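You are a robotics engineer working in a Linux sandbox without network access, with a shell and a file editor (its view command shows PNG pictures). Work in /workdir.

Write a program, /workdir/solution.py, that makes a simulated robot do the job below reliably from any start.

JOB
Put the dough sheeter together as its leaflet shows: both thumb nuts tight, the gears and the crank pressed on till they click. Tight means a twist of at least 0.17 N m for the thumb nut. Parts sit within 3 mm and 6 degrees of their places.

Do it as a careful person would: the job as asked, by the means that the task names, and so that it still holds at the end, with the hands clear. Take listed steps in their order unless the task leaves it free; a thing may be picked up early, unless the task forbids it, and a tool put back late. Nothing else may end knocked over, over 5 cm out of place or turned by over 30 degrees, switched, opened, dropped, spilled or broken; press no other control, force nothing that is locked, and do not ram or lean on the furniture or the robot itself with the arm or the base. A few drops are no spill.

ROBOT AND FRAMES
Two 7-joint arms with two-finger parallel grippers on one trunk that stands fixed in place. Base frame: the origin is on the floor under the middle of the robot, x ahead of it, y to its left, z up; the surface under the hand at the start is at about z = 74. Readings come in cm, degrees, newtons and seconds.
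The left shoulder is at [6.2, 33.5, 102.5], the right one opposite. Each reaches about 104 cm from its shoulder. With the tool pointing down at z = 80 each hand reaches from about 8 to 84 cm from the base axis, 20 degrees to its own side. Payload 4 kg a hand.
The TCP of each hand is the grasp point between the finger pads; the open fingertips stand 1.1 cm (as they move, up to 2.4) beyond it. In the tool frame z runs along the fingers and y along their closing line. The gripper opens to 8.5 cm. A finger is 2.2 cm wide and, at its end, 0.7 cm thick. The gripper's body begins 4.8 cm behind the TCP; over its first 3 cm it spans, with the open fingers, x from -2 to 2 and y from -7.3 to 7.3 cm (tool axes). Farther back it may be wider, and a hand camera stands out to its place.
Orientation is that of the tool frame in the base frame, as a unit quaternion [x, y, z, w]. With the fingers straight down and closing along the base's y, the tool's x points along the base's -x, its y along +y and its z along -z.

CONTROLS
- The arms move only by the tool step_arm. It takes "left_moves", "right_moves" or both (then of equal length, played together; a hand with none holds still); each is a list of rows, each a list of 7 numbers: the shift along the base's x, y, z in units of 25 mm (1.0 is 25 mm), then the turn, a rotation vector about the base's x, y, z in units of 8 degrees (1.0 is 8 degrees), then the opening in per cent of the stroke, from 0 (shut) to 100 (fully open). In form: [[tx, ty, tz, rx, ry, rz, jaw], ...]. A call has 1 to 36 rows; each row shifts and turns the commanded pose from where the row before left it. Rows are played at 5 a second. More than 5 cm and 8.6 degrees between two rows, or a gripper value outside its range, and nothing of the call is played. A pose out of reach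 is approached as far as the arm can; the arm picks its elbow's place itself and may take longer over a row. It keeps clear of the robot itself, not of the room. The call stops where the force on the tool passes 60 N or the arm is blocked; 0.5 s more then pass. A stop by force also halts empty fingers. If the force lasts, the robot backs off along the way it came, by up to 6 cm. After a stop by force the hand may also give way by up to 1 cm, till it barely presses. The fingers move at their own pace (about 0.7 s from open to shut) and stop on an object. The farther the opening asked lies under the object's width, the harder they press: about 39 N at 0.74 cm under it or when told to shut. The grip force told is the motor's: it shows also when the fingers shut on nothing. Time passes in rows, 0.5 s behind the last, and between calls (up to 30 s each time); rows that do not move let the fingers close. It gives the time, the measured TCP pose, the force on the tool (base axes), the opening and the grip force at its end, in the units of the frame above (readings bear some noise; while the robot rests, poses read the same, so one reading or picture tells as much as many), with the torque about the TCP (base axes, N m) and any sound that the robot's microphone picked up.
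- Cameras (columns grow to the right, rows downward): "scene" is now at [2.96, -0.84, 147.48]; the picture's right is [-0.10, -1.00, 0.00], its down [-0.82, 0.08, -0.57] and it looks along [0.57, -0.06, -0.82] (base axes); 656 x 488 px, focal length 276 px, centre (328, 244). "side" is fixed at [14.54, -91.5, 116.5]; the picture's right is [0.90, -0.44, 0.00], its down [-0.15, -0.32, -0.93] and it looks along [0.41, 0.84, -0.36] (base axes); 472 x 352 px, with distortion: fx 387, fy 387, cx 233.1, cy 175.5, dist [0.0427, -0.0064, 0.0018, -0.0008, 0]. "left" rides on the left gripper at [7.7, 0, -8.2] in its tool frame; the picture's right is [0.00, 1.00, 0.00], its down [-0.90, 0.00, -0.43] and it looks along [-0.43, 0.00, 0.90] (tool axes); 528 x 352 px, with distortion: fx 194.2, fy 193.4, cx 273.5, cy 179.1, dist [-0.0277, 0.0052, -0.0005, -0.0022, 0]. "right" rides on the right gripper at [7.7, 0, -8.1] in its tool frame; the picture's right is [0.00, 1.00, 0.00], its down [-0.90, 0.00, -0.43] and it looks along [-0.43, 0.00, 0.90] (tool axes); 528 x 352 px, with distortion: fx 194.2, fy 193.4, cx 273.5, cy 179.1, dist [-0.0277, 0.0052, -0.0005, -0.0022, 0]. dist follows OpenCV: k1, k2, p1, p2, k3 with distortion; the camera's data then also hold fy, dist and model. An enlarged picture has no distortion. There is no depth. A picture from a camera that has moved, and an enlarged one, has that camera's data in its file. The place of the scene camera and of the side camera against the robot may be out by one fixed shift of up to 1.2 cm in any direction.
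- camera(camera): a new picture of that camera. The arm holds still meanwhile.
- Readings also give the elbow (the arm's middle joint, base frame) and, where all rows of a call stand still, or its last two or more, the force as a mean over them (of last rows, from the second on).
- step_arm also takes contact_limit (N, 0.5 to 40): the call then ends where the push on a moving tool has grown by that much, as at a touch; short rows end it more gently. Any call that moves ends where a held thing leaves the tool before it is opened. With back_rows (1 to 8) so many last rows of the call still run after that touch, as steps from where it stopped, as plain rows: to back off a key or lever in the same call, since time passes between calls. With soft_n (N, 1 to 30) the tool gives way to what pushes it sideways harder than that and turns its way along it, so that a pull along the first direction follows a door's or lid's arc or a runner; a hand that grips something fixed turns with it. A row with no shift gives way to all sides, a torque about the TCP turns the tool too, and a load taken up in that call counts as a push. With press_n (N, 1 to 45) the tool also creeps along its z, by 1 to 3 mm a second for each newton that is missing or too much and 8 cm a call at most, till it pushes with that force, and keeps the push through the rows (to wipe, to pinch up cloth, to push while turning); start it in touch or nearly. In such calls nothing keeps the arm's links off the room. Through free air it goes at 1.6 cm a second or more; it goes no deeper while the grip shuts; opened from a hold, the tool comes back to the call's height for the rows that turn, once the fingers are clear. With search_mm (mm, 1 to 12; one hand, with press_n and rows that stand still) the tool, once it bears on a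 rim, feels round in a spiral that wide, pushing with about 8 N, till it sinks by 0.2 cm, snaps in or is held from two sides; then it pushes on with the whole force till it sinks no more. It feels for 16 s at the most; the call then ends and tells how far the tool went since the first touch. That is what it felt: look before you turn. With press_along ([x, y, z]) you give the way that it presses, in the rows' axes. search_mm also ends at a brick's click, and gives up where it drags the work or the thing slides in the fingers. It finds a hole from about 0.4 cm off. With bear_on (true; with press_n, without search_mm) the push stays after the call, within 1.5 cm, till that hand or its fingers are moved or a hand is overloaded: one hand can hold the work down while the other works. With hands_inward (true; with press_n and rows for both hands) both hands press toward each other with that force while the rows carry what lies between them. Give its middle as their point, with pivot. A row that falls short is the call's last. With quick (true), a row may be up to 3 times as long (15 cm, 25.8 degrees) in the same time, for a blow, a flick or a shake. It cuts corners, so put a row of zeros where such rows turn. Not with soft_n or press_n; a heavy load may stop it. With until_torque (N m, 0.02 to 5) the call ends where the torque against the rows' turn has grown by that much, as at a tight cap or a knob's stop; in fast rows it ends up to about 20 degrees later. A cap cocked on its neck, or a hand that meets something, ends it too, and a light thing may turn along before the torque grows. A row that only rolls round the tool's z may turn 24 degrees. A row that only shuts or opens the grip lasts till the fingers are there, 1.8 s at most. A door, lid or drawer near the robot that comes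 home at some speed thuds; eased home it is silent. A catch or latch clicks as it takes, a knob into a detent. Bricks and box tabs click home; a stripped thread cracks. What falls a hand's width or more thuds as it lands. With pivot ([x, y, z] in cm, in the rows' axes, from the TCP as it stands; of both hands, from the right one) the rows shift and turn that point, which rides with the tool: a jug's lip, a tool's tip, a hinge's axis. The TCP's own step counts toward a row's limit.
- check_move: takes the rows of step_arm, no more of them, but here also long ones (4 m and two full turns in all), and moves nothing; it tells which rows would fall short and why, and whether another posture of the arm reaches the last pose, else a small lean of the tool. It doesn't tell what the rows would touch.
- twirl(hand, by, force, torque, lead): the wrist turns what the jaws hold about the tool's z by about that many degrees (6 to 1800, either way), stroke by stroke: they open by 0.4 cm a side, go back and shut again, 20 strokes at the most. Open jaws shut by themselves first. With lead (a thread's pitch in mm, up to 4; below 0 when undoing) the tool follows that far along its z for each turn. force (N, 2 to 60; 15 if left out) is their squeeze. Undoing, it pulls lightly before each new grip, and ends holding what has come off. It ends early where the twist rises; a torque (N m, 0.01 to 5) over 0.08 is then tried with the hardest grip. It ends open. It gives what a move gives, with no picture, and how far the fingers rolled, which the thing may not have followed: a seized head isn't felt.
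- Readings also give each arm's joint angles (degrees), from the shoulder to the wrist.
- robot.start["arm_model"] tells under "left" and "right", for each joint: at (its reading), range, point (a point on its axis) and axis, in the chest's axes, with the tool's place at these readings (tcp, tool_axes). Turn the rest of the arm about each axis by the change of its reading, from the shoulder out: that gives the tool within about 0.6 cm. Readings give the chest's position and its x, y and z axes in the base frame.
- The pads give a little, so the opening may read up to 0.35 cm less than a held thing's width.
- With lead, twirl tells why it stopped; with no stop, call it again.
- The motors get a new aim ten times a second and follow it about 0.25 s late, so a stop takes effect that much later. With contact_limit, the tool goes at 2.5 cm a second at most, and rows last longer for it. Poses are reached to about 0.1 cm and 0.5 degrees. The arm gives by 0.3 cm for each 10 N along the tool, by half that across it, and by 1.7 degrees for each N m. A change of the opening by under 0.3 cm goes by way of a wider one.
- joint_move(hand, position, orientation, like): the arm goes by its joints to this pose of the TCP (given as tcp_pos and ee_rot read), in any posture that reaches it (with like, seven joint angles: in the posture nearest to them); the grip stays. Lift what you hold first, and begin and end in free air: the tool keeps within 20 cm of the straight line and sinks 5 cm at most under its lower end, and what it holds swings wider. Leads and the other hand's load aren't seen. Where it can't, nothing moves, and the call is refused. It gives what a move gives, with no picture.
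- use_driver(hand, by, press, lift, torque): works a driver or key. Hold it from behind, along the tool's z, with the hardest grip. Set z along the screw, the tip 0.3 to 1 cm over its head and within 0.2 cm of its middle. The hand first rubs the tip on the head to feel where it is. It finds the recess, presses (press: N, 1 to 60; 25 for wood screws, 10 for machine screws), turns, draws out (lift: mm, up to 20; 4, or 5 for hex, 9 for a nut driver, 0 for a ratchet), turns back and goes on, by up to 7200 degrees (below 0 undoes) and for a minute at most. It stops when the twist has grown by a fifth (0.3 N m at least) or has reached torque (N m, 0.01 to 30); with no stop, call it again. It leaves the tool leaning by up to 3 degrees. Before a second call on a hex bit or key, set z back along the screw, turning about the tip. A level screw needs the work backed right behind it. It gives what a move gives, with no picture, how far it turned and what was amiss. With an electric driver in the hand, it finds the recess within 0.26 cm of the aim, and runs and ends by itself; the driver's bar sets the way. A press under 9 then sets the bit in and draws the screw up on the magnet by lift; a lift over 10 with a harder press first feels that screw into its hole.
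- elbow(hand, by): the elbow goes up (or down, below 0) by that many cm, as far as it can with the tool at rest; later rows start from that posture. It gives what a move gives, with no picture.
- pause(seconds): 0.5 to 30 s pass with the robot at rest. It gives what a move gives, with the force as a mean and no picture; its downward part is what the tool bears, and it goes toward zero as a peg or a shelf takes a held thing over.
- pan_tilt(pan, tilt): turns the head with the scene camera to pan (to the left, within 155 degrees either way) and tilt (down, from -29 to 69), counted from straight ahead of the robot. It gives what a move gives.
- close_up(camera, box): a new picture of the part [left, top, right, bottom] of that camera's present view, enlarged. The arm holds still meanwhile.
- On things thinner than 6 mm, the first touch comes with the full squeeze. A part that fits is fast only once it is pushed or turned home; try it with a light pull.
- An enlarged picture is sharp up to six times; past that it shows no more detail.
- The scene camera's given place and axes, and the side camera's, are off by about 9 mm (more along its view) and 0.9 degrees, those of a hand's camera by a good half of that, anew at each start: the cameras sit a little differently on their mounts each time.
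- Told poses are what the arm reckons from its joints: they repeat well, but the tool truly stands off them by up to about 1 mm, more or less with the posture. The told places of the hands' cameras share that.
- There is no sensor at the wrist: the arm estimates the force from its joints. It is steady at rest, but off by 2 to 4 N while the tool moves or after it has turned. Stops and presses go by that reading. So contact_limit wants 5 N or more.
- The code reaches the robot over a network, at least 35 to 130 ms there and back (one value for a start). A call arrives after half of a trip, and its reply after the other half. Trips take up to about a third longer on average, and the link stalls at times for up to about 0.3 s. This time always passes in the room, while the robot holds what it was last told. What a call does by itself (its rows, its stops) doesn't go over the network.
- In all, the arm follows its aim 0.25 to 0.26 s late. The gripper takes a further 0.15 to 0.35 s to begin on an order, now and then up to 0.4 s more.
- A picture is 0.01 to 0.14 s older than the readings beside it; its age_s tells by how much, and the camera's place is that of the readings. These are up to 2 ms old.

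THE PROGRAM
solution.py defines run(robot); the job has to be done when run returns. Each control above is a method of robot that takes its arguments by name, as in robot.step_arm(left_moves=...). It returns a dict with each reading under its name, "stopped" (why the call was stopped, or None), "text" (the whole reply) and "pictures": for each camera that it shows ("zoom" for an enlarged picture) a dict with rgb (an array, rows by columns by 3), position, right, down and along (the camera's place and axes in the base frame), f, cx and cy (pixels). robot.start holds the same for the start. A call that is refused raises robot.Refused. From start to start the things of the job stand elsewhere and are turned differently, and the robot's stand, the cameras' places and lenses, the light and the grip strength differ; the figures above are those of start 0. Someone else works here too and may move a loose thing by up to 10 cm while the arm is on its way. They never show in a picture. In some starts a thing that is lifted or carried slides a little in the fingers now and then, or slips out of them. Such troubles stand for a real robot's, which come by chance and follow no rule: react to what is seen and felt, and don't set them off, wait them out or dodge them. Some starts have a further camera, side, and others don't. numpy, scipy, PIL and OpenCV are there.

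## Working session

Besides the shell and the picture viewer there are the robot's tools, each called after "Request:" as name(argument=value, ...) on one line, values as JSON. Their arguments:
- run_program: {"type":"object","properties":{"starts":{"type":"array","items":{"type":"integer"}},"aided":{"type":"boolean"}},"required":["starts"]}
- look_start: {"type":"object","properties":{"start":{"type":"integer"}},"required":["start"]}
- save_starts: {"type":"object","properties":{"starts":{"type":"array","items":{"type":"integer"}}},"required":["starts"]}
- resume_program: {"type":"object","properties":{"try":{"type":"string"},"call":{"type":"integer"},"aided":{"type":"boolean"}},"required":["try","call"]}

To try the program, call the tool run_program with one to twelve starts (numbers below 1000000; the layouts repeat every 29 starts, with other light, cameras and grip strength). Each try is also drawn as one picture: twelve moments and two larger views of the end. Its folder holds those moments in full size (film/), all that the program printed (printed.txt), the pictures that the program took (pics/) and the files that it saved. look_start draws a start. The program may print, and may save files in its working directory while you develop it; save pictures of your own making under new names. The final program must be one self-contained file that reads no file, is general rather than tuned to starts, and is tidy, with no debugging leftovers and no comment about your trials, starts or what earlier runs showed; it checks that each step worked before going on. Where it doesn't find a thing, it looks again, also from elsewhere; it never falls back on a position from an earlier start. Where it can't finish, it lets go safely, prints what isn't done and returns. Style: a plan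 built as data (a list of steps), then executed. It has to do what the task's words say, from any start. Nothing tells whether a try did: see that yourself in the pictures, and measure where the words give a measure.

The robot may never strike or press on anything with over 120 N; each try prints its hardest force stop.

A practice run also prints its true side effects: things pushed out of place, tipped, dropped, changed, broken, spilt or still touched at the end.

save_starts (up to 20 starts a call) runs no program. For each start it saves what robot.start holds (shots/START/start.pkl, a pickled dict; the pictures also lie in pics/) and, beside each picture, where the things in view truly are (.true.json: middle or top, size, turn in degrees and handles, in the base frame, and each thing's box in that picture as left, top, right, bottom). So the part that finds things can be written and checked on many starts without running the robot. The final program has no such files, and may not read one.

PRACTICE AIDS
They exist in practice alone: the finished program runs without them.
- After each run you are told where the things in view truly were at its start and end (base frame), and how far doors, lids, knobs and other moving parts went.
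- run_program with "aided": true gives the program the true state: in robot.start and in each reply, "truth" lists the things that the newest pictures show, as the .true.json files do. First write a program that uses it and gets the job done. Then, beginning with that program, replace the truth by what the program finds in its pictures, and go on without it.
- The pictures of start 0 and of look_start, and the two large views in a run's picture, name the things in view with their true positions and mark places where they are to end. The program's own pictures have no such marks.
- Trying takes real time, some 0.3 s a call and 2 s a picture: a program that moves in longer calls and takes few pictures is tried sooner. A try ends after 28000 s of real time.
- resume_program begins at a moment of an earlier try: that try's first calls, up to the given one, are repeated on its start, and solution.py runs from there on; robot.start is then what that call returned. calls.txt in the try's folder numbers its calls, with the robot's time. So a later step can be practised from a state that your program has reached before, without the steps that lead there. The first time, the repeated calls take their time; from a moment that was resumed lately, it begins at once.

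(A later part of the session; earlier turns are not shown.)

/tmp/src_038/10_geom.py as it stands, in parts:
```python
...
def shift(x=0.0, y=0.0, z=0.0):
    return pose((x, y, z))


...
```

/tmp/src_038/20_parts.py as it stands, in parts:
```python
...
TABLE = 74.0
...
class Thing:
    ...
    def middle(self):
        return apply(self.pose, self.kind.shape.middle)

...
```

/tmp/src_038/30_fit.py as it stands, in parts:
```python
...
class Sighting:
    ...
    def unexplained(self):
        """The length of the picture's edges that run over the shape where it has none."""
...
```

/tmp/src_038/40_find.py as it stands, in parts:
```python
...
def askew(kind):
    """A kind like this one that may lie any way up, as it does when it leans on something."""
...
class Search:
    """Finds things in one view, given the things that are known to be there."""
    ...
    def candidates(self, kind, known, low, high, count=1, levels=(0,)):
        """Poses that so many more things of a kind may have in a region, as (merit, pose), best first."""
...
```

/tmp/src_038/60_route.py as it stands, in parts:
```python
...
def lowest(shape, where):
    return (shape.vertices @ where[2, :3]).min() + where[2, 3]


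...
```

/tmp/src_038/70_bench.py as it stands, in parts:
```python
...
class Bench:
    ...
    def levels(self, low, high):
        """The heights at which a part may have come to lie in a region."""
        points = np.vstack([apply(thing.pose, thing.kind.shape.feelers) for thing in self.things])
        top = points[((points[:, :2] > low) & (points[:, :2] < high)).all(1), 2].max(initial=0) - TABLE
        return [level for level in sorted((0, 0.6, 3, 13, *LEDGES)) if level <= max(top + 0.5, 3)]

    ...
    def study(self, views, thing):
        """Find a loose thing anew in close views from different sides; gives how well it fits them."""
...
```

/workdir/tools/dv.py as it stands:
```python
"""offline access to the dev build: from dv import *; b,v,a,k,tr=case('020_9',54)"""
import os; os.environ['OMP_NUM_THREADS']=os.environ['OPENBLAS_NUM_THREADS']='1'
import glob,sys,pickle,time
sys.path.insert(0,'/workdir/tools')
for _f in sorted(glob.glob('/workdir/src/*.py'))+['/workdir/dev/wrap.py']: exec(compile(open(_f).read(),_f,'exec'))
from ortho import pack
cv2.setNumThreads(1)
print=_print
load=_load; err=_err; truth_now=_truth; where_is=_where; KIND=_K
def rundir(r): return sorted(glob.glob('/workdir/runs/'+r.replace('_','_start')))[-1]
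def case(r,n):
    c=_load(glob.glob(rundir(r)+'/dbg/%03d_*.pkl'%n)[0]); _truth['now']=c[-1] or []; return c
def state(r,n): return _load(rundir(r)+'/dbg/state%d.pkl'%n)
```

View /workdir/runs/041_start73/film.png

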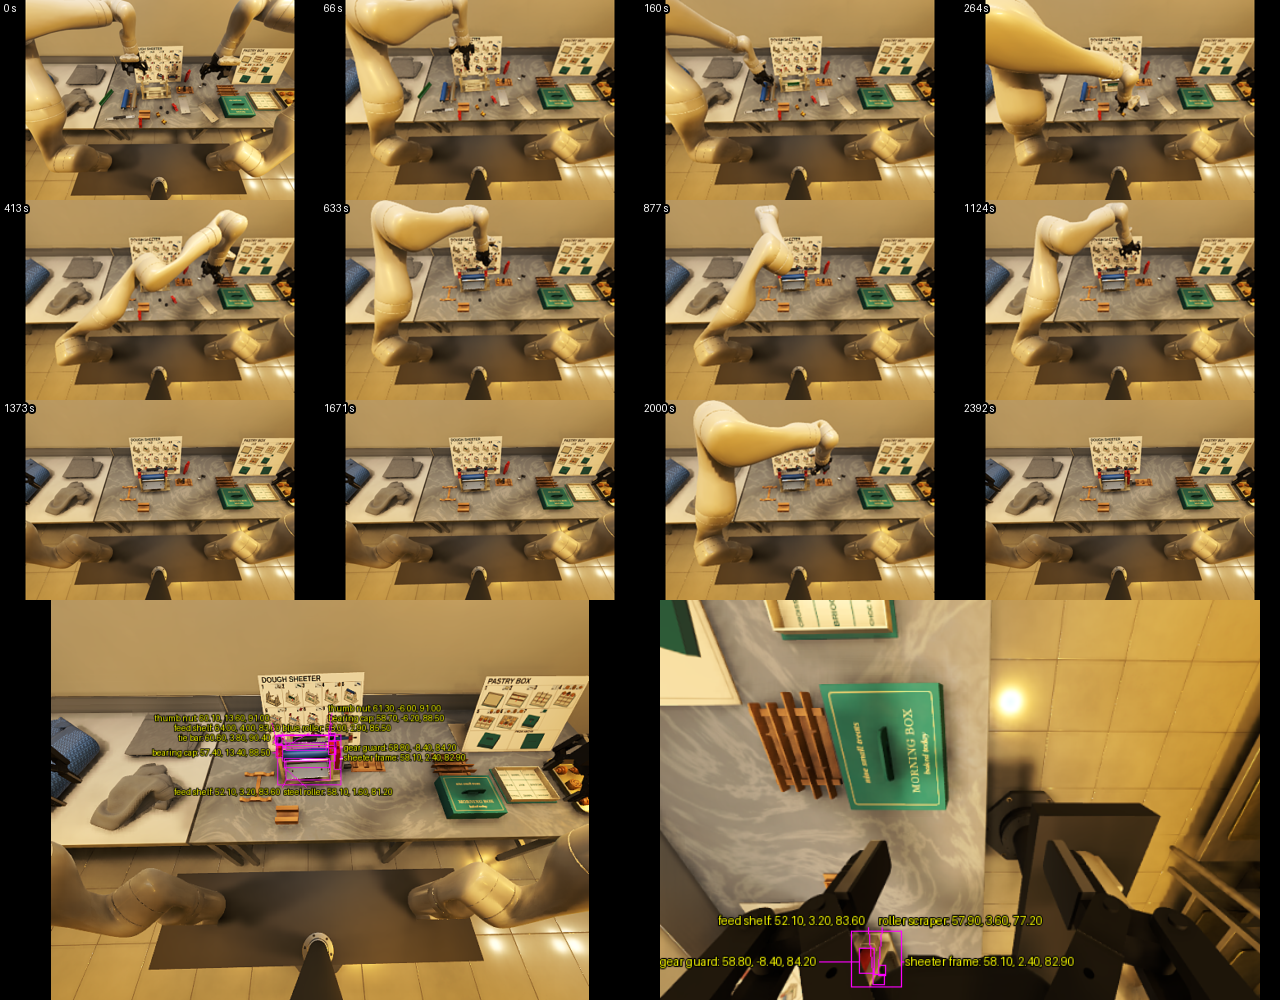

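```bash
cd /workdir && tools/l 041_73 975 2230 | cut -c1-215 | sed 's/d\[[^]]*\]//' | grep -v "track_frame" | head -110
```

```text
(no output)
```

```bash
cd /workdir && cat src/70_bench.py
```

```text
# ---------------------------------------------------------------------------
# Keeping track of the things
# ---------------------------------------------------------------------------

TABLE_LOW, TABLE_HIGH = np.array([18, -66]), np.array([88, 66])
LEDGES = (1.45, 4.8, 8.84)         # heights of the frame's base, the box lid and the feed shelves
FLAT, TILTED = (1, 1, 0.06, 0.4, 0.4, 8), (1, 1, 0.8, 12, 12, 10)
STANDING = (0.6, 0.6, 0.06, 0.15, 0.15, 3)


def on_table(where):
    return shift(*where[:2, 3], TABLE) @ turn(heading(where[:, 0]) * Z)


def best_fit(views, shape, guesses, screens, unlikeliness=lambda where: 0):
    """Fit each guess of (pivot, pose, spread about the pivot, handicap); gives the best one's share and pose."""
    fits = []
    for pivot, where, spread, handicap in guesses:
        belief = Belief(pivot, spread)
        slips = [Belief(np.eye(4), (0.03, 0.03, 0.03, 0, 0, 0) if len(views) > 1 else (0,) * 6) for _ in views]
        sightings = [Sighting(view, shape, [slip, belief, Belief(inverse(pivot) @ where)], screens)
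                     for view, slip in zip(views, slips)]
        share = fit(sightings, [belief, *slips], [reach for reach in (0.6, 0.25, 0.12) if reach <= 2.5 * spread[0]])
        length, where = sum(s.lengths.sum() for s in sightings), belief.pose @ inverse(pivot) @ where
        evidence = (share - 0.2) * length - 0.25 * sum(s.unexplained() for s in sightings)
        fits.append((length, evidence, handicap + unlikeliness(where), share, where))
    usual = 1 + np.median([entry[0] for entry in fits])
    return max(fits, key=lambda entry: entry[1] / usual - entry[2])[3:]


def lying(kind, where, eye):
    """Guesses for a thing seen about so from the eye: flat on what may bear it, or else tipped."""
    middle, (flat, usual) = apply(where, kind.shape.middle), flattened(kind, where)
    height, handicap = lowest(kind.shape, flat) - TABLE, 0 if usual else 0.03
    yield pose(middle), where, TILTED, handicap + 0.05
    for level in {kind.racked * usual, 0, *LEDGES}:
        if abs(height - level) < 1.2 and distance(flat, where)[1] < 25:
            move = pose((eye - middle) / (eye - middle)[2] * (level - height))
            yield from ((move @ pose(middle), move @ flat @ phase, FLAT, handicap) for phase in kind.phases)


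class Bench:
    """What is known of the things on the table."""

    def __init__(self):
        self.things, self.frame = [], Thing(FRAME, None, np.eye(4))
        self.missed = []        # things as they were last seen, before they went missing
        self.ground = []        # places where something has been seen to lie on the table
        self.lane = []          # poses through which the frame is about to be pushed

    @property
    def machine(self):
        return [thing for thing in self.things if thing.seat is not None]

    @property
    def aloft(self):
        """A place in free air over the middle of the table."""
        return np.array([np.mean(self.ground, 0)[0] - 4, 0, CLEAR_HEIGHT + 8])

    def others(self, *left_out):
        return [thing for thing in self.things if thing not in left_out]

    def screens(self, *left_out):
        return [(thing.kind.shape, thing.pose, 0.03) for thing in self.others(*left_out)]

    def sighting(self, view, thing):
        sighting = Sighting(view, thing.kind.shape, [Belief(thing.pose)], self.screens(thing))
        sighting.outline()
        return sighting

    def unexplained(self, view, *left_out):
        """A copy of a view in which the edges of the known things count for little."""
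        view = copy.copy(view)
        view.credit = view.credit.copy()
        for sighting in (self.sighting(view, thing) for thing in self.others(*left_out)):
            ends = np.round([sighting.pixels + way * sighting.along for way in (-0.5, 0.5)]).astype(int)
            for start, end, scale in zip(*ends.tolist(), sighting.scale):
                cv2.line(view.credit, start, end, 0.45, min(round(0.25 * scale) + 2, 30))
        return view

    def loose(self, kind):
        return [thing for thing in self.things if thing.kind is kind and thing.loose]

    def seated(self, step):
        """The part that is on a step's seat, if any."""
        return next((thing for thing in self.machine
                     if thing.kind is step.kind and np.allclose(thing.seat[:3, 3], step.seat)), None)

    def forget(self, thing):
        self.things.remove(thing)
        self.missed.append(thing)

    def lacks(self, kind):
        return kind.count - sum(thing.kind is kind for thing in self.things)

    def outward(self, point):
        """A short step from a point over the frame toward the nearer of its long sides."""
        return 2 * np.sign(apply(inverse(self.frame.pose), point)[1]) * self.frame.pose[:3, 1]

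    def levels(self, low, high):
        """The heights at which a part may have come to lie in a region."""
        points = np.vstack([apply(thing.pose, thing.kind.shape.feelers) for thing in self.things])
        top = points[((points[:, :2] > low) & (points[:, :2] < high)).all(1), 2].max(initial=0) - TABLE
        return [level for level in sorted((0, 0.6, 3, 13, *LEDGES)) if level <= max(top + 0.5, 3)]

    def place_frame(self, where):
        if self.frame not in self.things:
            self.things.append(self.frame)
        for thing in self.machine:
            thing.pose = where @ thing.seat

    def find_frame(self, search, low, high):
        """Search for the frame with all that is on it; tells whether it was found."""
        solids = [apply(thing.seat, solid) for thing in self.machine[1:] for solid in thing.kind.shape.solids]
        kind = replace(FRAME, shape=Shape(FRAME.shape.solids + solids, spacing=0.4)) if solids else FRAME
        found = search.find(kind, [], low, high)
        if self.frame.pose is not None:
            places = [pose(offset) @ on_table(self.frame.pose) for offset in grid((-1.5, 0, 1.5), (-1.5, 0, 1.5), [0])]
            found += [search.judge(kind, where, search.masks[None].astype(np.float32), []) for where in places]
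        merit, where = max(found, key=lambda entry: entry[0], default=(0, None))
        if merit > LEAST_MERIT:
            self.place_frame(where)
        return merit > LEAST_MERIT

    def doubt(self, thing):
        """It counts against a place that things of this kind have more than once gone missing there."""
        near = [other.kind is thing.kind and np.linalg.norm(other.middle - thing.middle) < 3 for other in self.missed]
        return 0.06 * max(sum(near) - 0.5, 0)

    def likeliest(self, view, kind, low, high, leaning):
        """A few things of a kind that a view seems to show and that are not known yet."""
        levels = self.levels(low, high) if any(thing.kind is kind for thing in self.missed) else [0]
        found = Search(self.unexplained(view)).find(askew(kind) if leaning else kind, self.things, low, high, 2, levels)
        found = [(merit, Thing(kind, where)) for merit, where in found]
        return [thing for merit, thing in best_first((merit - self.doubt(thing), thing) for merit, thing in found)
                if merit > FAINT_MERIT]

    def add_found(self, search, kind, least):
        """Take note of the things of a kind that a first view of the table shows at least that well."""
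        low, high = TABLE_LOW + kind.offside, TABLE_HIGH + kind.offside
        for merit, where in search.find(kind, self.things, low, high, self.lacks(kind)):
            if merit > least:
                self.things.append(Thing(kind, where))
            if merit > 0.45 and kind not in (DIVIDERS, PASTRY_LEAFLET):
                self.ground.append(self.things[-1].middle[:2])

    def track_frame(self, view):
        """Fit the frame, with all that is on it, to a view; tells whether it is still about there."""
        belief = Belief(on_table(self.frame.pose), STANDING)
        share = fit([Sighting(view, thing.kind.shape, [belief, Belief(thing.seat)], self.screens(thing))
                     for thing in self.machine], [belief])
        if share > LEAST_MERIT:
            self.place_frame(belief.pose)
        return share > LEAST_MERIT

    def track_hold(self, view, hand):
        """Fit the held part to a view; it may have slid or turned between the pads."""
        tool, thing = view.carrier.pose, hand.held
        guesses = [(tool, tool @ hand.hold, (0.2, 0.15, 0.08, 1, 3, 1), 0)]
        guesses += [(tool, tool @ shift(x, 0, z) @ turn(pitch * Y) @ hand.hold, (0.6, 0.15, 0.6, 3, 15, 3), 0.03)
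                    for x, z, pitch in grid((-0.8, 0, 0.8), (-0.6, 0, 0.6), (-20, 0, 20))]
        share, thing.pose = best_fit([view], thing.kind.shape, guesses, self.screens(thing),
                                     lambda where: np.dot(distance(tool, where @ inverse(hand.hold)), (0.03, 0.003)))
        if share > LEAST_MERIT:
            hand.hold = inverse(tool) @ thing.pose
        thing.pose = tool @ hand.hold

    def fit_loose(self, views, thing, guesses):
        """Fit a loose thing, which has to rest on something; gives how well it fits."""
        def unlikeliness(where):
            return 0.12 * max(0.25, abs(footing(kind.shape, where, others)))

        kind, others = thing.kind, self.others(thing)
        share, where = best_fit(views, kind.shape, guesses, self.screens(thing), unlikeliness)
        share *= borne(Thing(kind, where), others)
        if share > LEAST_MERIT:
            thing.pose = where
        return share

    def settle(self, view, thing):
        """Fit a thing that has been studied to a last view before it is taken; False if it has gone."""
        guesses = [(pose(thing.middle), thing.pose, (1, 1, 0.06, 1, 1, 8), 0),
                   (pose(thing.middle), thing.pose, TILTED, 0.1)]
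        return self.sighting(view, thing).shown < 0.4 or self.fit_loose([view], thing, guesses) > LEAST_MERIT

    def track_neighbours(self, search, thing):
        view = search.view
        if view.contains(view.pixels(self.frame.middle)):
            self.track_frame(view)
        for other in self.others(thing, *self.machine):
            if view.contains(view.pixels(other.middle)) and other.kind.shape is not LEAFLET.shape:
                merit, where = search.judge(other.kind, other.pose, search.tint_map(other.kind, []),
                                            self.screens(other))
                if merit > SURE_MERIT:
                    other.pose, other.studied = where, False

    def study(self, views, thing):
        """Find a loose thing anew in close views from different sides; gives how well it fits them."""
        self.track_neighbours(Search(views[0]), thing)
        views = [self.unexplained(view, thing) for view in views]
        kind, others, searches = thing.kind, self.others(thing), [Search(view) for view in views]
        low, high, poses = thing.middle[:2] - 4.5, thing.middle[:2] + 4.5, [thing.pose]
        ways = [(kind, self.levels(low, high))]
        if thing.way is not None or any(other.kind is kind for other in self.missed):
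            ways.append((askew(kind), self.levels(low, high)[1::2]))
        for way, levels in ways:
            for search in searches:
                found = (where for _, where in search.candidates(way, others, low, high, 1, levels))
                poses += itertools.islice(distinct(kind, found), 4)
            guesses = [guess for where in distinct(kind, poses) for guess in lying(kind, where, views[0].pose[:3, 3])]
            self.fit_loose(views, thing, guesses)
            share = self.least_share(views, thing)
            if share > SURE_MERIT + 0.05:
                return share
        return self.jiggle(views, thing, share) if len(ways) > 1 else share

    def jiggle(self, views, thing, share):
        """Try poses round that of a thing for as long as it comes to fit better."""
        for six in np.random.default_rng(0).normal(0, (0.8, 0.8, 0.6, 12, 12, 12), (5, 16, 6)):
            kept, pivot = thing.pose, pose(thing.middle)
            self.fit_loose(views, thing, [(pivot @ move, pivot @ move @ inverse(pivot) @ kept, TILTED, 0)
                                          for move in map(nudge, six)])
            share, before = self.least_share(views, thing), share
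            if share < before + 0.01:
                thing.pose = kept
                return before
        return share

    def least_share(self, views, thing):
        """How well a thing fits the worst of the views that show it."""
        sightings = (self.sighting(view, thing) for view in views)
        return min((fit([s], [], [0.12]) * min(1, s.shown + 0.4) for s in sightings if s.shown > 0.2), default=0)

    def seat_miss(self, view, thing, seats, way):
        """Fit a part that has been let go; gives how far and by what angle it is off the nearest seat."""
        kind, frame = thing.kind, self.frame.pose
        guesses = [(frame @ seat, frame @ seat @ phase, (0.1, 0.1, 0.05, 1, 1, 1), 0)
                   for seat in seats for phase in kind.phases]
        guesses += [(where, where, (0.6, 0.6, 0.6, 10, 10, 10), 0.25)
                    for where in [thing.pose] + [pose(out * unit(way)) @ frame @ seats[0] for out in (0, 0.8, 1.6)]]
        share, where = best_fit([view], kind.shape, guesses, self.screens(thing))
        if share < 0.7 * LEAST_MERIT:
            return math.inf, math.inf
        thing.pose = where
        return min((distance(frame @ seat @ phase, where) for seat in seats for phase in kind.phases), key=sum)

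    def free_spots(self, thing, up):
        """Poses in which a thing can be set down that way up, with room round it."""
        def cells(points):
            return np.round(2 * (np.asarray(points)[..., :2] - TABLE_LOW)).astype(np.int32)

        free = np.full(cells(TABLE_HIGH)[::-1], 1, np.uint8)
        taken = [apply(other.pose, other.kind.shape.vertices) for other in self.others(thing)]
        for outline in taken + [apply(where, box((-12, 24), 10, 0)) for where in [self.frame.pose, *self.lane]]:
            cv2.fillConvexPoly(free, cv2.convexHull(cells(outline)), 0)
        room = cv2.distanceTransform(free, cv2.DIST_L2, 3) / 2
        known = cv2.rectangle(np.zeros_like(room), cv2.boundingRect(cells(self.ground)), 1.5, cv2.FILLED)
        room = np.minimum(room, cv2.fillConvexPoly(known, cv2.convexHull(cells(self.ground)), 6))
        places = grid(*[np.arange(a, b, 2) for a, b in zip(TABLE_LOW, TABLE_HIGH)], [TABLE])
        ways = [yaw @ resting(thing.kind, up) for yaw in yaws(thing.kind, up, 30)]
        rooms = np.array([sample(room, cells(places[:, None] + apply(way, thing.kind.shape.feelers[::4]))).min((1, 2))
                          for way in ways]).T
        merits = rooms.max(1) - np.linalg.norm((places - [45, 0, TABLE]) / [10, 20, 1], axis=1)
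        spots = []
        for _ in range(8):
            k = np.where(rooms.max(1) > 1, merits, -np.inf).argmax()
            spots += [pose(places[k]) @ way for way, space in zip(ways, rooms[k]) if space > 1]
            merits[np.linalg.norm(places - places[k], axis=1) < 9] = -np.inf
        return spots
```

```bash
cd /workdir && cat tools/l; awk '$1>=975 && $1<=2230' runs/041_start73/log.txt | sed 's/ d\[[^]]*\]//' | grep -v "track_frame" | cut -c1-200 | head -90
```

```text
#!/bin/bash
# l RUN_START FROMSTEP TOSTEP [exclude-regex]
d=/workdir/runs/${1/_/_start}
grep -E '^ *[0-9]+\.[0-9] ' $d/log.txt | awk "/STEP $2 /{p=1} /STEP $(($3+1)) /{p=0} p" | grep -vE "time: |${4:-found|track_frame|find_frame| route }" | sed 's/the force on the tool changed by as much as was asked/TOUCH/; s/stopped in row//; s/ [0-9.]*s$//; s/  */ /g; s/ tilt [0-9]*$//; s/step_arm //; s/ (\(left\|right\) hand)//; s/up \[ *-*0\. -*0\. 1\. *\] //; s/\[ /[/g; s/\([^0-9]\)0\./\1./g' | cut -c1-220 | uniq
 983.1   #110 settle brass gear 0.65/43 [ 61.48 -17.6   76.56] yaw -90.0 up [ 0.   -0.01  1.  ] low 0.34 ERR [-0.12  0.    0.06] tilt 90 0.1s
 992.6     c397 step_arm right {} [61.41, -18.31, 88.69] F [-0.7, 0.0, -0.6] T [0.05, 0.07, -0.03] w 0.0 stopped in row 8 (right hand): the held thing left the tool  
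 992.6   pick brass gear None w 0.00 0.2s
 992.6 Setback (press the brass gear on the steel roller): the brass gear slipped out of the fingers
1101.0   #120 likeliest brass gear [ 73.63 -16.75  79.67] ERR [11.53  2.35  3.67] tilt 148 [71.77 -6.24 81.32] ERR [ 9.67 12.86  5.32] tilt 148
1133.3   #121 study brass gear 0.07/(0.07/38 0.06/48) [ 73.63 -16.75  79.67] yaw 114.0 up [ 0.2  -0.24  0.95] low 3.37 ERR [11.53  2.35  3.67] tilt 148 7.8s
1149.7   #122 study brass gear 0.06/(0.03/50 0.03/52) [71.77 -6.24 81.32] yaw 137.5 up [ 0.26 -0.24  0.93] low 5.02 ERR [ 9.67 12.86  5.32] tilt 148 5.9s
1213.2   #132 likeliest brass gear [57.96 46.5  76.1 ] ERR [-4.14 65.6   0.1 ] tilt 148 [59.48 46.47 79.21] ERR [-2.62 65.57  3.21] tilt 148
1222.1   #133 study brass gear 0.09/(0.05/51 0.05/53) [57.96 46.5  76.1 ] yaw 89.8 up [0.01 0.   1.  ] low -0.12 ERR [-4.14 65.6   0.1 ] tilt 148 4.3s
1231.3   #134 study brass gear 0.01/(0.02/44 0.00/50) [59.48 46.47 79.21] yaw 90.1 up [0.01 0.   1.  ] low 2.99 ERR [-2.62 65.57  3.21] tilt 148 1.1s
1242.6   #136 likeliest brass gear [43.5  46.45 76.16] ERR [-18.6   65.55   0.16] tilt 148 [47.11 46.4  79.19] ERR [-14.99  65.5    3.19] tilt 148
1252.2   #137 study brass gear 0.06/(0.03/51 0.05/53) [43.5  46.45 76.16] yaw 89.7 up [0.02 0.   1.  ] low -0.07 ERR [-18.6   65.55   0.16] tilt 148 6.4s
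1262.2   #138 study brass gear 0.03/(0.01/52 0.02/53) [47.11 46.4  79.19] yaw -90.2 up [-0.01  0.    1.  ] low 2.97 ERR [-14.99  65.5    3.19] tilt 148 1.2s
1285.3   #141 likeliest brass gear [ 59.18 -53.56  79.22] ERR [ -2.92 -34.46   3.22] tilt 148 [ 58.44 -53.72  76.66] ERR [ -3.66 -34.62   0.66] tilt 148
1296.2   #142 study brass gear 0.08/(0.10/52 0.07/52) [ 59.18 -53.56  79.22] yaw 90.7 up [-0.04 -1.    0.  ] low 2.98 ERR [ -2.92 -34.46   3.22] tilt 148 12.0s
1313.3   #143 study brass gear 0.11/(0.17/51 0.11/49) [ 58.44 -53.72  76.66] yaw 90.7 up [-0.04 -1.   -0.  ] low 0.42 ERR [ -3.66 -34.62   0.66] tilt 148 12.1s
1336.0   #145 likeliest brass gear [ 26.44 -31.14  79.22] ERR [-35.66 -12.04   3.22] tilt 148 [ 24.08 -29.41  76.22] ERR [-38.02 -10.31   0.22] tilt 148
1348.1   #146 study brass gear 0.03/(0.03/51 0.01/51) [ 26.44 -31.14  79.22] yaw -126.5 up [ 0. -0.  1.] low 3.00 ERR [-35.66 -12.04   3.22] tilt 148 3.0s
1361.2   #147 study brass gear 0.02/(0.03/44 0.01/51) [ 24.08 -29.41  76.22] yaw -126.5 up [ 0. -0.  1.] low -0.00 ERR [-38.02 -10.31   0.22] tilt 148 1.8s
1361.2 Setback (press the brass gear on the steel roller): the brass gear is not to be seen
1386.7   #150 likeliest brass gear [73.86 -8.65 79.08] ERR [11.76 10.45  3.08] tilt 148
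1398.2   #151 study brass gear 0.06/(0.13/30 0.02/37) [73.86 -8.65 79.08] yaw 91.3 up [-0.01 -1.    0.  ] low 2.85 ERR [11.76 10.45  3.08] tilt 148 3.9s
1429.3   #154 likeliest brass gear [72.22 -2.12 79.22] ERR [10.12 16.98  3.22] tilt 148
1440.2   #155 study brass gear 0.11/(0.06/49 0.13/49) [72.22 -2.12 79.22] yaw -124.8 up [0. 0. 1.] low 3.00 ERR [10.12 16.98  3.22] tilt 148 4.1s
1473.2   #160 likeliest brass gear [53.05  9.44 85.05] ERR [-9.05 28.54  9.05] tilt 148
1495.4   #161 study brass gear 0.01/(0.05/52 0.01/40) [53.05  9.44 85.05] yaw 94.1 up [0.61 0.65 0.45] low 8.92 ERR [-9.05 28.54  9.05] tilt 148 7.1s
1571.9   #171 likeliest brass gear [55.97 46.43 76.78] ERR [-6.13 65.53  0.78] tilt 148
1581.3   #172 study brass gear 0.01/(0.21/51 0.01/51) [55.97 46.43 76.78] yaw 89.9 up [ 0.02 -0.    1.  ] low 0.54 ERR [-6.13 65.53  0.78] tilt 148 2.7s
1622.3   #178 likeliest brass gear [26.58 35.63 79.23] ERR [-35.52  54.73   3.23] tilt 148 [23.82 33.2  76.2 ] ERR [-38.28  52.3    0.2 ] tilt 148
1633.9   #179 study brass gear 0.03/(0.02/51 0.01/51) [26.58 35.63 79.23] yaw 131.7 up [0. 0. 1.] low 3.01 ERR [-35.52  54.73   3.23] tilt 148 2.0s
1643.1   #180 study brass gear 0.05/(0.03/51 0.04/52) [23.82 33.2  76.2 ] yaw 131.7 up [ 0. -0.  1.] low -0.02 ERR [-38.28  52.3    0.2 ] tilt 148 2.7s
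1652.8 Setback (press the brass gear on the steel roller): the brass gear is not to be seen
1813.0   #198 likeliest brass gear [ 61.35 -17.46  76.29] ERR [-0.75  1.64  0.29] tilt 148
1823.1   #199 study brass gear 0.65/(0.47/45 0.53/41) [ 62.09 -19.14  75.96] yaw 90.6 up [-0.85 -0.5  -0.14] low 0.29 ERR [-0.01 -0.04 -0.04] tilt 148 13.7s
1823.1   tip_merit 1.12 ERR [-0.01 -0.04 -0.04] tilt 148 0.0s
1823.1   tip_merit 0.64 ERR [-0.01 -0.04 -0.04] tilt 148 0.0s
1823.1   route brass gear NONE 4.1s
1823.1   route brass gear left cost 7.9 w 4.4 tilts [45, 16] open [5.9, 5.9]  11.0s
1865.8   #200 settle brass gear 0.57/34 [ 62.09 -19.09  76.  ] yaw 90.3 up [-0.85 -0.5  -0.14] low 0.33 ERR [-0.01  0.01  0.  ] tilt 148 0.1s
1875.5     c794 step_arm left {} [61.86, -19.06, 88.51] F [0.9, 1.0, 1.6] T [-0.1, 0.22, 0.06] w 0.0 stopped in row 8 (left hand): the held thing left the tool  
1875.5   pick brass gear None w 0.00 0.2s
1875.5 Setback (press the brass gear on the steel roller): the brass gear slipped out of the fingers
1976.2   #210 likeliest brass gear [ 61.68 -19.16  76.24] ERR [-0.12 -0.06  0.24] tilt 148
2011.0   #211 study brass gear 0.67/(0.51/50 0.52/50) [ 61.72 -19.14  75.92] yaw 90.4 up [-0.85 -0.5  -0.16] low 0.25 ERR [-0.08 -0.04 -0.08] tilt 148 6.2s
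2011.0   tip_merit 1.13 ERR [-0.08 -0.04 -0.08] tilt 148 0.0s
2011.0   tip_merit 0.71 ERR [-0.08 -0.04 -0.08] tilt 148 0.0s
2011.0   route brass gear NONE 4.3s
2011.0   route brass gear left cost 6.0 w 4.4 tilts [45, 14] open [5.9, 5.9]  7.3s
2046.1   #212 settle brass gear 0.54/35 [ 61.75 -19.1   75.97] yaw 90.6 up [-0.85 -0.5  -0.15] low 0.30 ERR [-0.05  0.   -0.03] tilt 148 0.1s
2056.8   pick brass gear True w 4.24 0.2s
2063.3   #213 track_hold brass gear 0.66/20  ERR [0.06 0.12 0.09] tilt 90 0.9s
2070.5     c855 step_arm left {'contact_limit': 7} [36.54, 24.91, 77.05] F [1.9, 1.5, 2.0] T [0.18, -0.03, -0.06] w 4.24 stopped in row 16 (left hand): the force on the tool changed by as much as was 
2073.4   set_down [39.33 29.84 82.68] 1.0s
2073.4   route brass gear left cost 4.1 w 4.4 tilts [23, 13] open [5.9, 5.9]  1.6s
2085.4   #214 study brass gear 0.64/(0.54/52 0.54/52) [35.77 24.34 76.2 ] yaw -120.6 up [-0.    0.15  0.99] low -0.01 ERR [-0.03  0.04  0.1 ] tilt 90 6.4s
2085.4   tip_merit 0.62 ERR [-0.03  0.04  0.1 ] tilt 90 0.0s
2085.4   tip_merit 0.41 ERR [-0.03  0.04  0.1 ] tilt 90 0.0s
2085.4   route brass gear left cost 4.2 w 4.4 tilts [23, 18] open [5.9, 5.9]  1.8s
2098.5   #215 settle brass gear 0.62/47 [35.77 24.26 76.21] yaw -120.7 up [-0.    0.14  0.99] low 0.00 ERR [-0.03 -0.04  0.11] tilt 90 0.1s
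2108.8   pick brass gear True w 4.21 0.2s
2113.7   #216 track_hold brass gear 0.57/33  ERR [ 0.02 -0.1   0.11] tilt 88 0.9s
2122.2   #218 track_hold brass gear 0.64/33  ERR [-0.   -0.01  0.11] tilt 91 1.1s
2128.6     c879 step_arm left {'contact_limit': 7} [58.3, -8.96, 82.52] F [0.0, -5.1, -2.8] T [0.01, -0.03, 0.15] w 4.21  snap 
2128.6   feel_home tool-goal in frame [ 0.04 -0.01  0.08] rot [-0.21 -0.27 -0.05] 0.0s
2131.9   #221 seat_miss brass gear 0.49/44 [0.02 0.28] ERR [-0.1  -0.07  0.06] tilt 90 0.3s
2131.9 STEP 18 call 882 real 2889 cpu 707: press the black gear on the blue roller
2131.9   route black gear right cost 5.6 w 4.4 tilts [23, 15] open [5.9, 5.9]  2.7s
2150.5   #222 study black gear 0.53/(0.45/44 0.43/49) [ 61.54 -22.42  76.5 ] yaw -89.3 up [-0. -0.  1.] low 0.28 ERR [-0.06 -0.02  0.  ] tilt 90 7.4s
2150.5   tip_merit 0.48 ERR [-0.06 -0.02  0.  ] tilt 90 0.1s
2150.5   tip_merit 0.28 ERR [-0.06 -0.02  0.  ] tilt 90 0.0s
2150.5   route black gear right cost 3.7 w 4.4 tilts [23, 15] open [5.9, 5.9]  2.1s
2171.6   #223 settle black gear 0.54/43 [ 61.5  -22.39  76.55] yaw -89.8 up [ 0.   -0.02  1.  ] low 0.33 ERR [-0.1   0.01  0.05] tilt 90 0.1s
2182.0   pick black gear True w 4.21 0.2s
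2184.3   #224 track_hold black gear 0.45/36  ERR [-0.03 -0.11  0.03] tilt 92 0.8s
2191.3   #226 track_hold black gear 0.45/36  ERR [-0.04 -0.11  0.13] tilt 90 0.9s
2198.3     c904 step_arm right {'contact_limit': 7} [42.76, -24.06, 77.5] F [-0.3, -0.5, 2.2] T [0.0, -0.26, 0.08] w 4.21 stopped in row 15 (right hand): the force on the tool changed by as much as wa
2201.2   set_down [ 44.58 -24.87  85.23] 1.1s
2201.2 Setback (press the black gear on the blue roller): the black gear could not reach its seat as it was held
2201.2   route black gear right cost 3.3 w 4.4 tilts [23, 15] open [5.9, 5.9]  1.2s
2216.5   #227 study black gear 0.53/(0.45/52 0.40/54) [ 41.95 -22.51  76.18] yaw 0.2 up [-0.    0.97 -0.24] low -0.04 ERR [-0.15 -0.11  0.08] tilt 90 7.0s
2216.5   tip_merit 0.59 ERR [-0.15 -0.11  0.08] tilt 90 0.1s
2216.5   tip_merit 0.31 ERR [-0.15 -0.11  0.08] tilt 90 0.0s
2216.5   route black gear right cost 3.4 w 4.4 tilts [23, 16] open [5.9, 5.9]  1.1s
```

```bash
cd /workdir && cat src/40_find.py; ls runs/041_start73/dbg | sed -n '/^111/,/^120/p' | grep pkl | tr '\n' ' '; python3 tools/ov.py 041_73 w690 111 199
```

```text
# ---------------------------------------------------------------------------
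# Searching a picture for a thing
# ---------------------------------------------------------------------------

DIRECTIONS = 8


def colour_masks(view):
    """Masks by colour name, with the picture's commonest tone taken as grey."""
    rgb = cv2.GaussianBlur(view.rgb, (0, 0), 1).astype(np.float32) + 4
    r, g, b = np.moveaxis(rgb / np.median(rgb[::4, ::4], (0, 1)), 2, 0)
    dark = (r < 0.65) & (g < 0.65) & (b < 0.75)
    return {"red": (r > 1.65 * g) & (r * b > 1.2 * g * g),
            "green": (g > 1.4 * r) & (g > 1.2 * b),
            "teal": (g > 1.4 * r) & (g < 1.2 * b) & (b < 1.35 * g),
            "blue": (b > 1.8 * r) & (b > 1.35 * g),
            "yellow": (r > 1.5 * b) & (g > 1.2 * b) & (r > 0.9 * g),
            "black": dark & (r < 1.5 * b + 0.08) & (g < 1.3 * r) & (b < 1.6 * r),
            "cream": (g > 1.1) | (g > 1.12 * b) & (r > 0.9 * g) & (r < 1.3 * g),
            None: np.ones(r.shape, bool)}


def edge_maps(view):
    """How plainly an edge runs through each pixel, for each direction."""
    dx, dy = (cv2.Sobel(view.smooth, -1, *way, scale=1 / 8) for way in ((1, 0), (0, 1)))
    xx, yy, xy = (cv2.blur(np.einsum("ijk,ijk->ij", a, b), (3, 3))
                  for a, b in ((dx, dx), (dy, dy), (dx, dy)))
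    power = np.hypot(xx - yy, 2 * xy) + 1e-6
    strength = 255 * view.credit * power / (power + 7.0 ** 2)
    angles = np.arange(DIRECTIONS, dtype=np.float32) * 2 * np.pi / DIRECTIONS
    agreement = (((xx - yy) * np.cos(a) + 2 * xy * np.sin(a)) / power for a in angles)
    return [(strength * np.clip(2.5 * a - 1.3, 0, 1)).astype(np.uint8) for a in agreement]


def resting(kind, up):
    """The pose in which a thing lies on the plane z = 0 with its direction up on top."""
    tipped = pose(axes=Rotation.align_vectors([Z], [unit(up)])[0].as_matrix())
    lowest = apply(tipped, kind.shape.vertices)[:, 2].min()
    return shift(*-apply(tipped, kind.shape.middle)[:2], -lowest) @ tipped


def flattened(kind, where):
    """The nearest pose in which the thing can lie still, and whether that is its usual way."""
    ups = np.array([[symmetry[:3, :3] @ unit(up) for symmetry in kind.symmetries] for up in kind.ups])
    way, which = np.unravel_index((ups @ where[2, :3]).argmax(), ups.shape[:2])
    tip = Rotation.align_vectors([Z], [where[:3, :3] @ ups[way, which]])[0].as_rotvec(degrees=True)
    return turn_about(apply(where, kind.shape.middle), tip) @ where, way == 0


@functools.cache
def askew(kind):
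    """A kind like this one that may lie any way up, as it does when it leans on something."""
    ups = []
    for up in unit(np.random.default_rng(0).normal(size=(1500, 3))):
        twins = np.array(kind.symmetries)[:, :3, :3] @ up
        if not ups or (twins @ np.transpose(ups)).max() < 0.95:
            ups.append(up)
    return replace(kind, ups=ups, wobble=10)


def turned_over(kind, where):
    """Other ways of lying on the same spot, a quarter or a half turn away."""
    for axis, angle in itertools.product((X, Y, Z), (90, 180, 270)):
        turned = where @ turn_about(kind.shape.middle, angle * axis)
        if distance(turned, flattened(kind, turned)[0])[1] < 5:
            yield shift(z=max(TABLE, lowest(kind.shape, where)) - lowest(kind.shape, turned)) @ turned


def yaws(kind, up, step):
    """The turns about the vertical that make a difference to a thing lying that way."""
    swing = kind.swing / sum(unit(up) @ s[:3, :3] @ unit(up) > 0.999 for s in kind.symmetries)
    return [turn(Z * a) for a in np.linspace(-swing / 2, swing / 2, math.ceil(swing / step), False)]


def slack(shape):
    """How coarsely a shape is looked for."""
    return max(0.25, 0.14 * shape.radius ** 0.5)


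@functools.cache
def paint_marks(kind):
    """Points spread through the coloured part of a thing."""
    painted = Shape([], bulk=kind.shape.solids[:kind.painted])
    points = np.random.default_rng(0).uniform(*painted.corners[[0, -1]], (20000, 3))
    return points[painted.clearance(points, 0.1) < -0.08][:24]


@functools.cache
def sketch(shape, eye):
    """A few of the edge points that show from about there."""
    which = shape.edges_seen(np.array(eye))
    return which[np.linspace(0, len(which) - 1, 50 + 2 * len(shape.solids)).astype(int)]


def best_first(entries):
    return sorted(entries, key=lambda entry: -entry[0])


class Search:
    """Finds things in one view, given the things that are known to be there."""

    def __init__(self, view):
        self.view, self.masks, self.edges = view, colour_masks(view), edge_maps(view)

    def tint_map(self, kind, known):
        """Where the thing's colour shows; it counts less where a known thing accounts for it."""
        weights = np.ones(self.masks[None].shape, np.float32)
        for thing in known:
            if kind.colour in (None, thing.kind.colour):
                for solid in thing.kind.shape.solids[:thing.kind.painted]:
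                    corners = self.view.pixels(apply(thing.pose, solid)).round().astype(np.int32)
                    cv2.fillConvexPoly(weights, cv2.convexHull(corners), 0.6)
        return weights * self.masks[kind.colour]

    def widened(self, pixels):
        """The edge maps with each edge spread by so many pixels, and how much they are shrunk."""
        shrink = max(1, int(pixels / 1.5))
        disc = cv2.getStructuringElement(cv2.MORPH_ELLIPSE, (2 * round(0.8 * pixels) + 1,) * 2)
        maps = np.array([cv2.GaussianBlur(cv2.dilate(layer, disc)[::shrink, ::shrink], (0, 0),
                                          0.5 * pixels / shrink) for layer in self.edges])
        maps[:, [0, -1]] = 0
        return maps, shrink

    def slide(self, maps, layers, points, offsets, shrink=1):
        """The maps' mean under the points, for each shift of them."""
        projection = (self.view.projection / [[shrink], [shrink], [1]]).astype(np.float32)
        start = (points @ projection[:, :3].T + projection[:, 3]).astype(np.float32)
        moves = (offsets @ projection[:, :3].T).astype(np.float32)
        u, v, depth = (np.add.outer(moves[:, k], start[:, k]) for k in range(3))
        rows = np.clip(v / depth, 0, maps.shape[1] - 1) + np.float32(layers * maps.shape[1])
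        return cv2.remap(maps.reshape(-1, maps.shape[2]), u / depth, rows, cv2.INTER_NEAREST).mean(1)

    def guesses(self, kind, tints, screens, low, high, levels):
        """Slide the thing's outline over the region in each way it can lie; best poses first."""
        view, shape, eye = self.view, kind.shape, self.view.pose[:3, 3]
        away = np.linalg.norm(np.r_[(low + high) / 2, TABLE] - eye)
        maps, shrink = self.widened(slack(shape) * view.focal / away)
        counts = np.ceil((high - low) / min(40 * slack(shape), away / 3)).astype(int)
        cells = grid(*[np.linspace(a, b, 2 * n + 1)[1::2] for a, b, n in zip(low, high, counts)],
                     TABLE + np.array(levels))
        offsets = grid(*[np.arange(-side / 2, side / 2, 1.4 * slack(shape))
                         for side in (high - low) / counts], [0])
        found, marks, coarse = [], paint_marks(kind)[:12], 2.0 ** round(math.log2(away / 7))
        for up, cell in itertools.product(kind.ups, cells):
            rest = resting(kind, up)
            middle = cell + apply(rest, marks)[:, 2].mean() * Z
            if self.slide(tints[None], 0, middle[None], 1.4 * offsets).sum() < 5:
                continue
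            free = offsets[~screened(eye, middle + offsets, screens)]
            for yaw in yaws(kind, up, np.degrees(2.2 * slack(shape) / shape.radius)) if len(free) else ():
                where = pose(cell) @ yaw @ rest
                tint = self.slide(tints[None], 0, apply(where, marks), free)
                places, tint = free[tint > 0.55], tint[tint > 0.55]
                if len(places):
                    which = sketch(shape, tuple(np.round(apply(inverse(where), eye) / coarse) * coarse))
                    points = apply(where, shape.points[which])
                    ends = view.pixels(np.array([points, points + shape.pieces[which] @ where[:3, :3].T]))
                    across = np.arctan2(*((ends[1] - ends[0]) * [1, -1]).T)
                    layers = np.round(across / np.pi * DIRECTIONS) % DIRECTIONS
                    merits = tint * self.slide(maps, layers, points, places, shrink)
                    found.append((merits.max(), pose(places[merits.argmax()]) @ where))
        return [where for _, where in best_first(found)]

    def judge(self, kind, where, tints, screens):
        """Fit a guess to the picture; gives its merit and its fitted pose."""
        view, shape = self.view, kind.shape
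        middle = apply(where, shape.middle)
        belief = Belief(pose(middle), (2, 2, slack(shape) * kind.wobble ** 0.5, kind.wobble, kind.wobble, 15))
        sighting = Sighting(view, shape, [belief, Belief(pose(-middle) @ where)], screens)
        share = fit([sighting], [belief], (1.6 * slack(shape), 0.8 * slack(shape), 0.12))
        if kind.grips:
            share -= 0.1 * sighting.unexplained() / max(sighting.lengths.sum(), 1)
            share *= 1 if flattened(kind, sighting.placed())[1] else 0.95
        marks = apply(sighting.placed(), paint_marks(kind))
        shown = ~screened(view.pose[:3, 3], marks, sighting.screens) & view.contains(view.pixels(marks))
        tint = self.slide(tints[None], 0, marks[shown], np.zeros((1, 3)))[0] if shown.any() else 0
        return share * min(1, tint + 0.15) ** 2 * min(1, shown.mean() + 0.3), sighting.placed()

    def candidates(self, kind, known, low, high, count=1, levels=(0,)):
        """Poses that so many more things of a kind may have in a region, as (merit, pose), best first."""
        tints = self.tint_map(kind, known)
        screens = [(thing.kind.shape, thing.pose, 0.03) for thing in known]
        judged, tried = [], []
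        for where in self.guesses(kind, tints, screens + self.view.screens,
                                  np.array(low), np.array(high), levels):
            middle = apply(where, kind.shape.middle)
            alike = [up @ where[2, :3] > 0.99 for place, up in tried
                     if np.linalg.norm(place - middle) < 1 + kind.shape.radius / 2]
            if sum(alike) < 4:
                tried.append((middle, where[2, :3]))
                judged.append(self.judge(kind, where, tints, screens))
            if len(judged) >= 6 + (3 + 3 * len(kind.ups)) * count:
                break
        for _, where in best_first(judged)[:count + 1] if kind.swing == 360 else ():
            for pivot in (where[:3, 3], apply(where, kind.shape.middle)):
                judged.append(self.judge(kind, turn_about(pivot, 180 * Z) @ where, tints, screens))
        for _, where in best_first(judged)[:count] if len(kind.ups) > 1 else ():
            judged += [self.judge(kind, other, tints, screens) for other in turned_over(kind, where)]
        for (_, where), way in itertools.product(best_first(judged)[:count], (X, -X, Y, -Y)):
            judged.append(self.judge(kind, pose(2.5 * slack(kind.shape) * way) @ where, tints, screens))
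        for thing in known:
            for home in HOMES.get((kind, thing.kind), ()):
                merit, where = self.judge(kind, thing.pose @ home, tints, screens)
                judged.append((merit + 0.2 * (merit > 0.1), where))
        return ((merit, where) for merit, where in best_first(judged) if possible(Thing(kind, where), known))

    def find(self, kind, known, low, high, count=1, levels=(0,)):
        """The likeliest places of so many more things of a kind, as (merit, pose), best first."""
        found = []
        for merit, where in self.candidates(kind, known, low, high, count, levels):
            if not any(overlap(Thing(kind, where), Thing(kind, other)) for _, other in found):
                found.append((merit, where))
            if len(found) == count:
                break
        return found


def footing(shape, where, others):
    """How far a shape is from resting on the table or on other things; below zero it would lie in them."""
    return min([lowest(shape, where) - TABLE] + [gap(shape, where, other, 2.0) for other in others])


def borne(thing, others):
    """Whether a thing can lie there, if need be on something low that has not been seen."""
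    height = lowest(thing.kind.shape, thing.pose) - TABLE
    return height > -1.5 and (height < 3.6 or footing(thing.kind.shape, thing.pose, others) < 0.9)


def possible(thing, others):
    return (not thing.loose or borne(thing, others)) and not any(overlap(thing, other) for other in others)


def distinct(kind, poses):
    """The poses without those that are much like an earlier one."""
    kept = []
    for where in poses:
        if all(abs(where @ np.array(kind.symmetries) - other).max((1, 2)).min() > 0.3 for other in kept):
            kept.append(where)
            yield where


def overlap(one, other):
    """Whether two things are taken to be where both can't be."""
    if one.kind is other.kind and np.linalg.norm(one.middle - other.middle) < one.kind.shape.radius / 2:
        return True
    marks = apply(inverse(other.pose) @ one.pose, paint_marks(one.kind))
    return (other.kind.shape.clearance(marks, 0.1) < 0).mean() > 0.25
111_likeliest.pkl 112_likeliest.pkl 113_likeliest.pkl 114_likeliest.pkl 115_likeliest.pkl 116_likeliest.pkl 117_likeliest.pkl 118_likeliest.pkl 119_likeliest.pkl 
```

View /workdir/view/a.png

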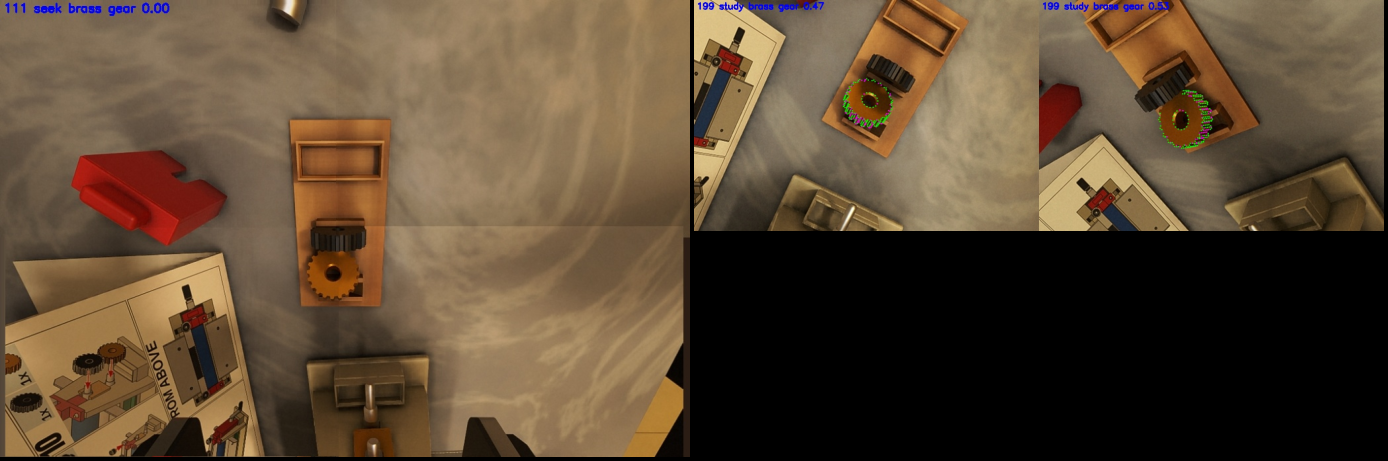

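```bash
cd /workdir && grep -n "_MERIT *=\|_MERIT, " src/30_fit.py | head -3; cat > /tmp/t20.py <<'EOF'
import sys; sys.path.insert(0,'/workdir/tools')
from dv import *
b,v,a,k,tr=case('041_73',111)
kind,low,high,_=a
print([ (t.kind.name) for t in b.things if not t.kind.grips])
for kk in (kind, askew(kind)):
    t0=time.time()
    c=list(Search(b.unexplained(v)).candidates(kk,b.things,low,high,2,b.levels(low,high)))
    print(time.time()-t0)
    for m,w in c[:4]: print('  %.2f'%m, where_is(Thing(kind,w)), err(Thing(kind,w)))
EOF
python3 /tmp/t20.py
```

```text
6:FAINT_MERIT, LEAST_MERIT, SURE_MERIT = 0.21, 0.3, 0.4
['frame', 'leaflet', 'divider rack', 'pastry leaflet', 'gear rack', 'cap rack', 'roller rack', 'box lid']
5.781758785247803
  0.19 [ 73.37 -16.79  77.88] yaw 96.5 up [-0. -0.  1.] low 1.66 ERR [11.27  2.31  1.88] tilt 148
  0.19 [ 73.37 -16.79  77.88] yaw 96.5 up [-0. -0.  1.] low 1.66 ERR [11.27  2.31  1.88] tilt 148
  0.18 [72.36 -4.48 79.13] yaw -54.3 up [0.   0.01 1.  ] low 2.90 ERR [10.26 14.62  3.13] tilt 148
  0.16 [ 73.4  -16.72  77.79] yaw -82.7 up [-0. -0.  1.] low 1.57 ERR [11.3   2.38  1.79] tilt 148
17.57692551612854
  0.37 [ 73.63 -16.75  79.67] yaw 114.0 up [ 0.2  -0.24  0.95] low 3.37 ERR [11.53  2.35  3.67] tilt 148
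  0.35 [ 73.85 -16.54  79.11] yaw -66.3 up [-0.2  -0.75  0.63] low 2.81 ERR [11.75  2.56  3.11] tilt 148
  0.34 [ 73.84 -16.54  79.12] yaw -66.3 up [-0.2   0.62  0.76] low 2.83 ERR [11.74  2.56  3.12] tilt 148
  0.33 [ 73.85 -16.53  79.1 ] yaw -66.3 up [-0.2  -0.63 -0.75] low 2.80 ERR [11.75  2.57  3.1 ] tilt 148
```

```bash
cd /workdir && cat > /tmp/t20.py <<'EOF'
import sys; sys.path.insert(0,'/workdir/tools')
from dv import *
for n in (199,211):
    b,v,a,k,tr=case('041_73',n); t=a[0]
    m=[x for x in b.missed if x.kind is t.kind and x.middle[2]>86][-1]
    t.pose=shift(z=TABLE-lowest(t.kind.shape,m.pose))@m.pose
    t0=time.time(); print(where_is(t)); print(b.study(v,t), where_is(t), err(t), time.time()-t0)
old=Search.tint_map
Search.tint_map=lambda s,kind,known: old(s,kind,[t for t in known if t.kind.grips])
b,v,a,k,tr=case('041_73',111)
kind,low,high,_=a
for kk in (kind, askew(kind)):
    t0=time.time()
    c=list(Search(b.unexplained(v)).candidates(kk,b.things,low,high,2,b.levels(low,high)))
    print(time.time()-t0)
    for m,w in c[:4]: print('  %.2f'%m, where_is(Thing(kind,w)), err(Thing(kind,w)))
EOF
python3 /tmp/t20.py
```

```text
[ 61.39 -17.49  76.22] yaw -90.1 up [ 0.   -0.01  1.  ] low 0.00
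0.645745673613792 [ 62.09 -19.14  75.96] yaw 90.6 up [-0.85  0.02  0.52] low 0.29 ERR [-0.01 -0.04 -0.04] tilt 148 12.53911566734314
[ 62.12 -19.07  75.67] yaw 90.2 up [-0.85  0.14 -0.5 ] low 0.00
0.6338703851080083 [ 61.72 -19.14  75.92] yaw 90.4 up [-0.85 -0.42  0.31] low 0.25 ERR [-0.08 -0.04 -0.08] tilt 148 14.409244060516357
5.548799991607666
  0.41 [ 61.95 -19.51  76.11] yaw 7.6 up [ 1.  0. -0.] low 1.51 ERR [-0.15 -0.41  0.11] tilt 148
  0.41 [ 61.95 -19.51  76.11] yaw 7.6 up [ 1.  0. -0.] low 1.51 ERR [-0.15 -0.41  0.11] tilt 148
  0.40 [ 61.95 -19.52  76.13] yaw -113.2 up [1. 0. 0.] low 1.52 ERR [-0.15 -0.42  0.13] tilt 148
  0.40 [ 61.95 -19.52  76.13] yaw -113.2 up [1. 0. 0.] low 1.52 ERR [-0.15 -0.42  0.13] tilt 148
17.429561376571655
  0.54 [ 62.01 -19.24  75.78] yaw -107.3 up [0.96 0.26 0.11] low 0.57 ERR [-0.09 -0.14 -0.22] tilt 148
  0.54 [ 62.01 -19.24  75.78] yaw -107.3 up [ 0.96 -0.11  0.26] low 0.57 ERR [-0.09 -0.14 -0.22] tilt 148
  0.54 [ 62.01 -19.25  75.78] yaw -107.3 up [ 0.96 -0.26 -0.11] low 0.57 ERR [-0.09 -0.15 -0.22] tilt 148
  0.53 [ 62.01 -19.23  75.71] yaw -107.7 up [ 0.96 -0.26 -0.1 ] low 0.51 ERR [-0.09 -0.13 -0.29] tilt 148
```

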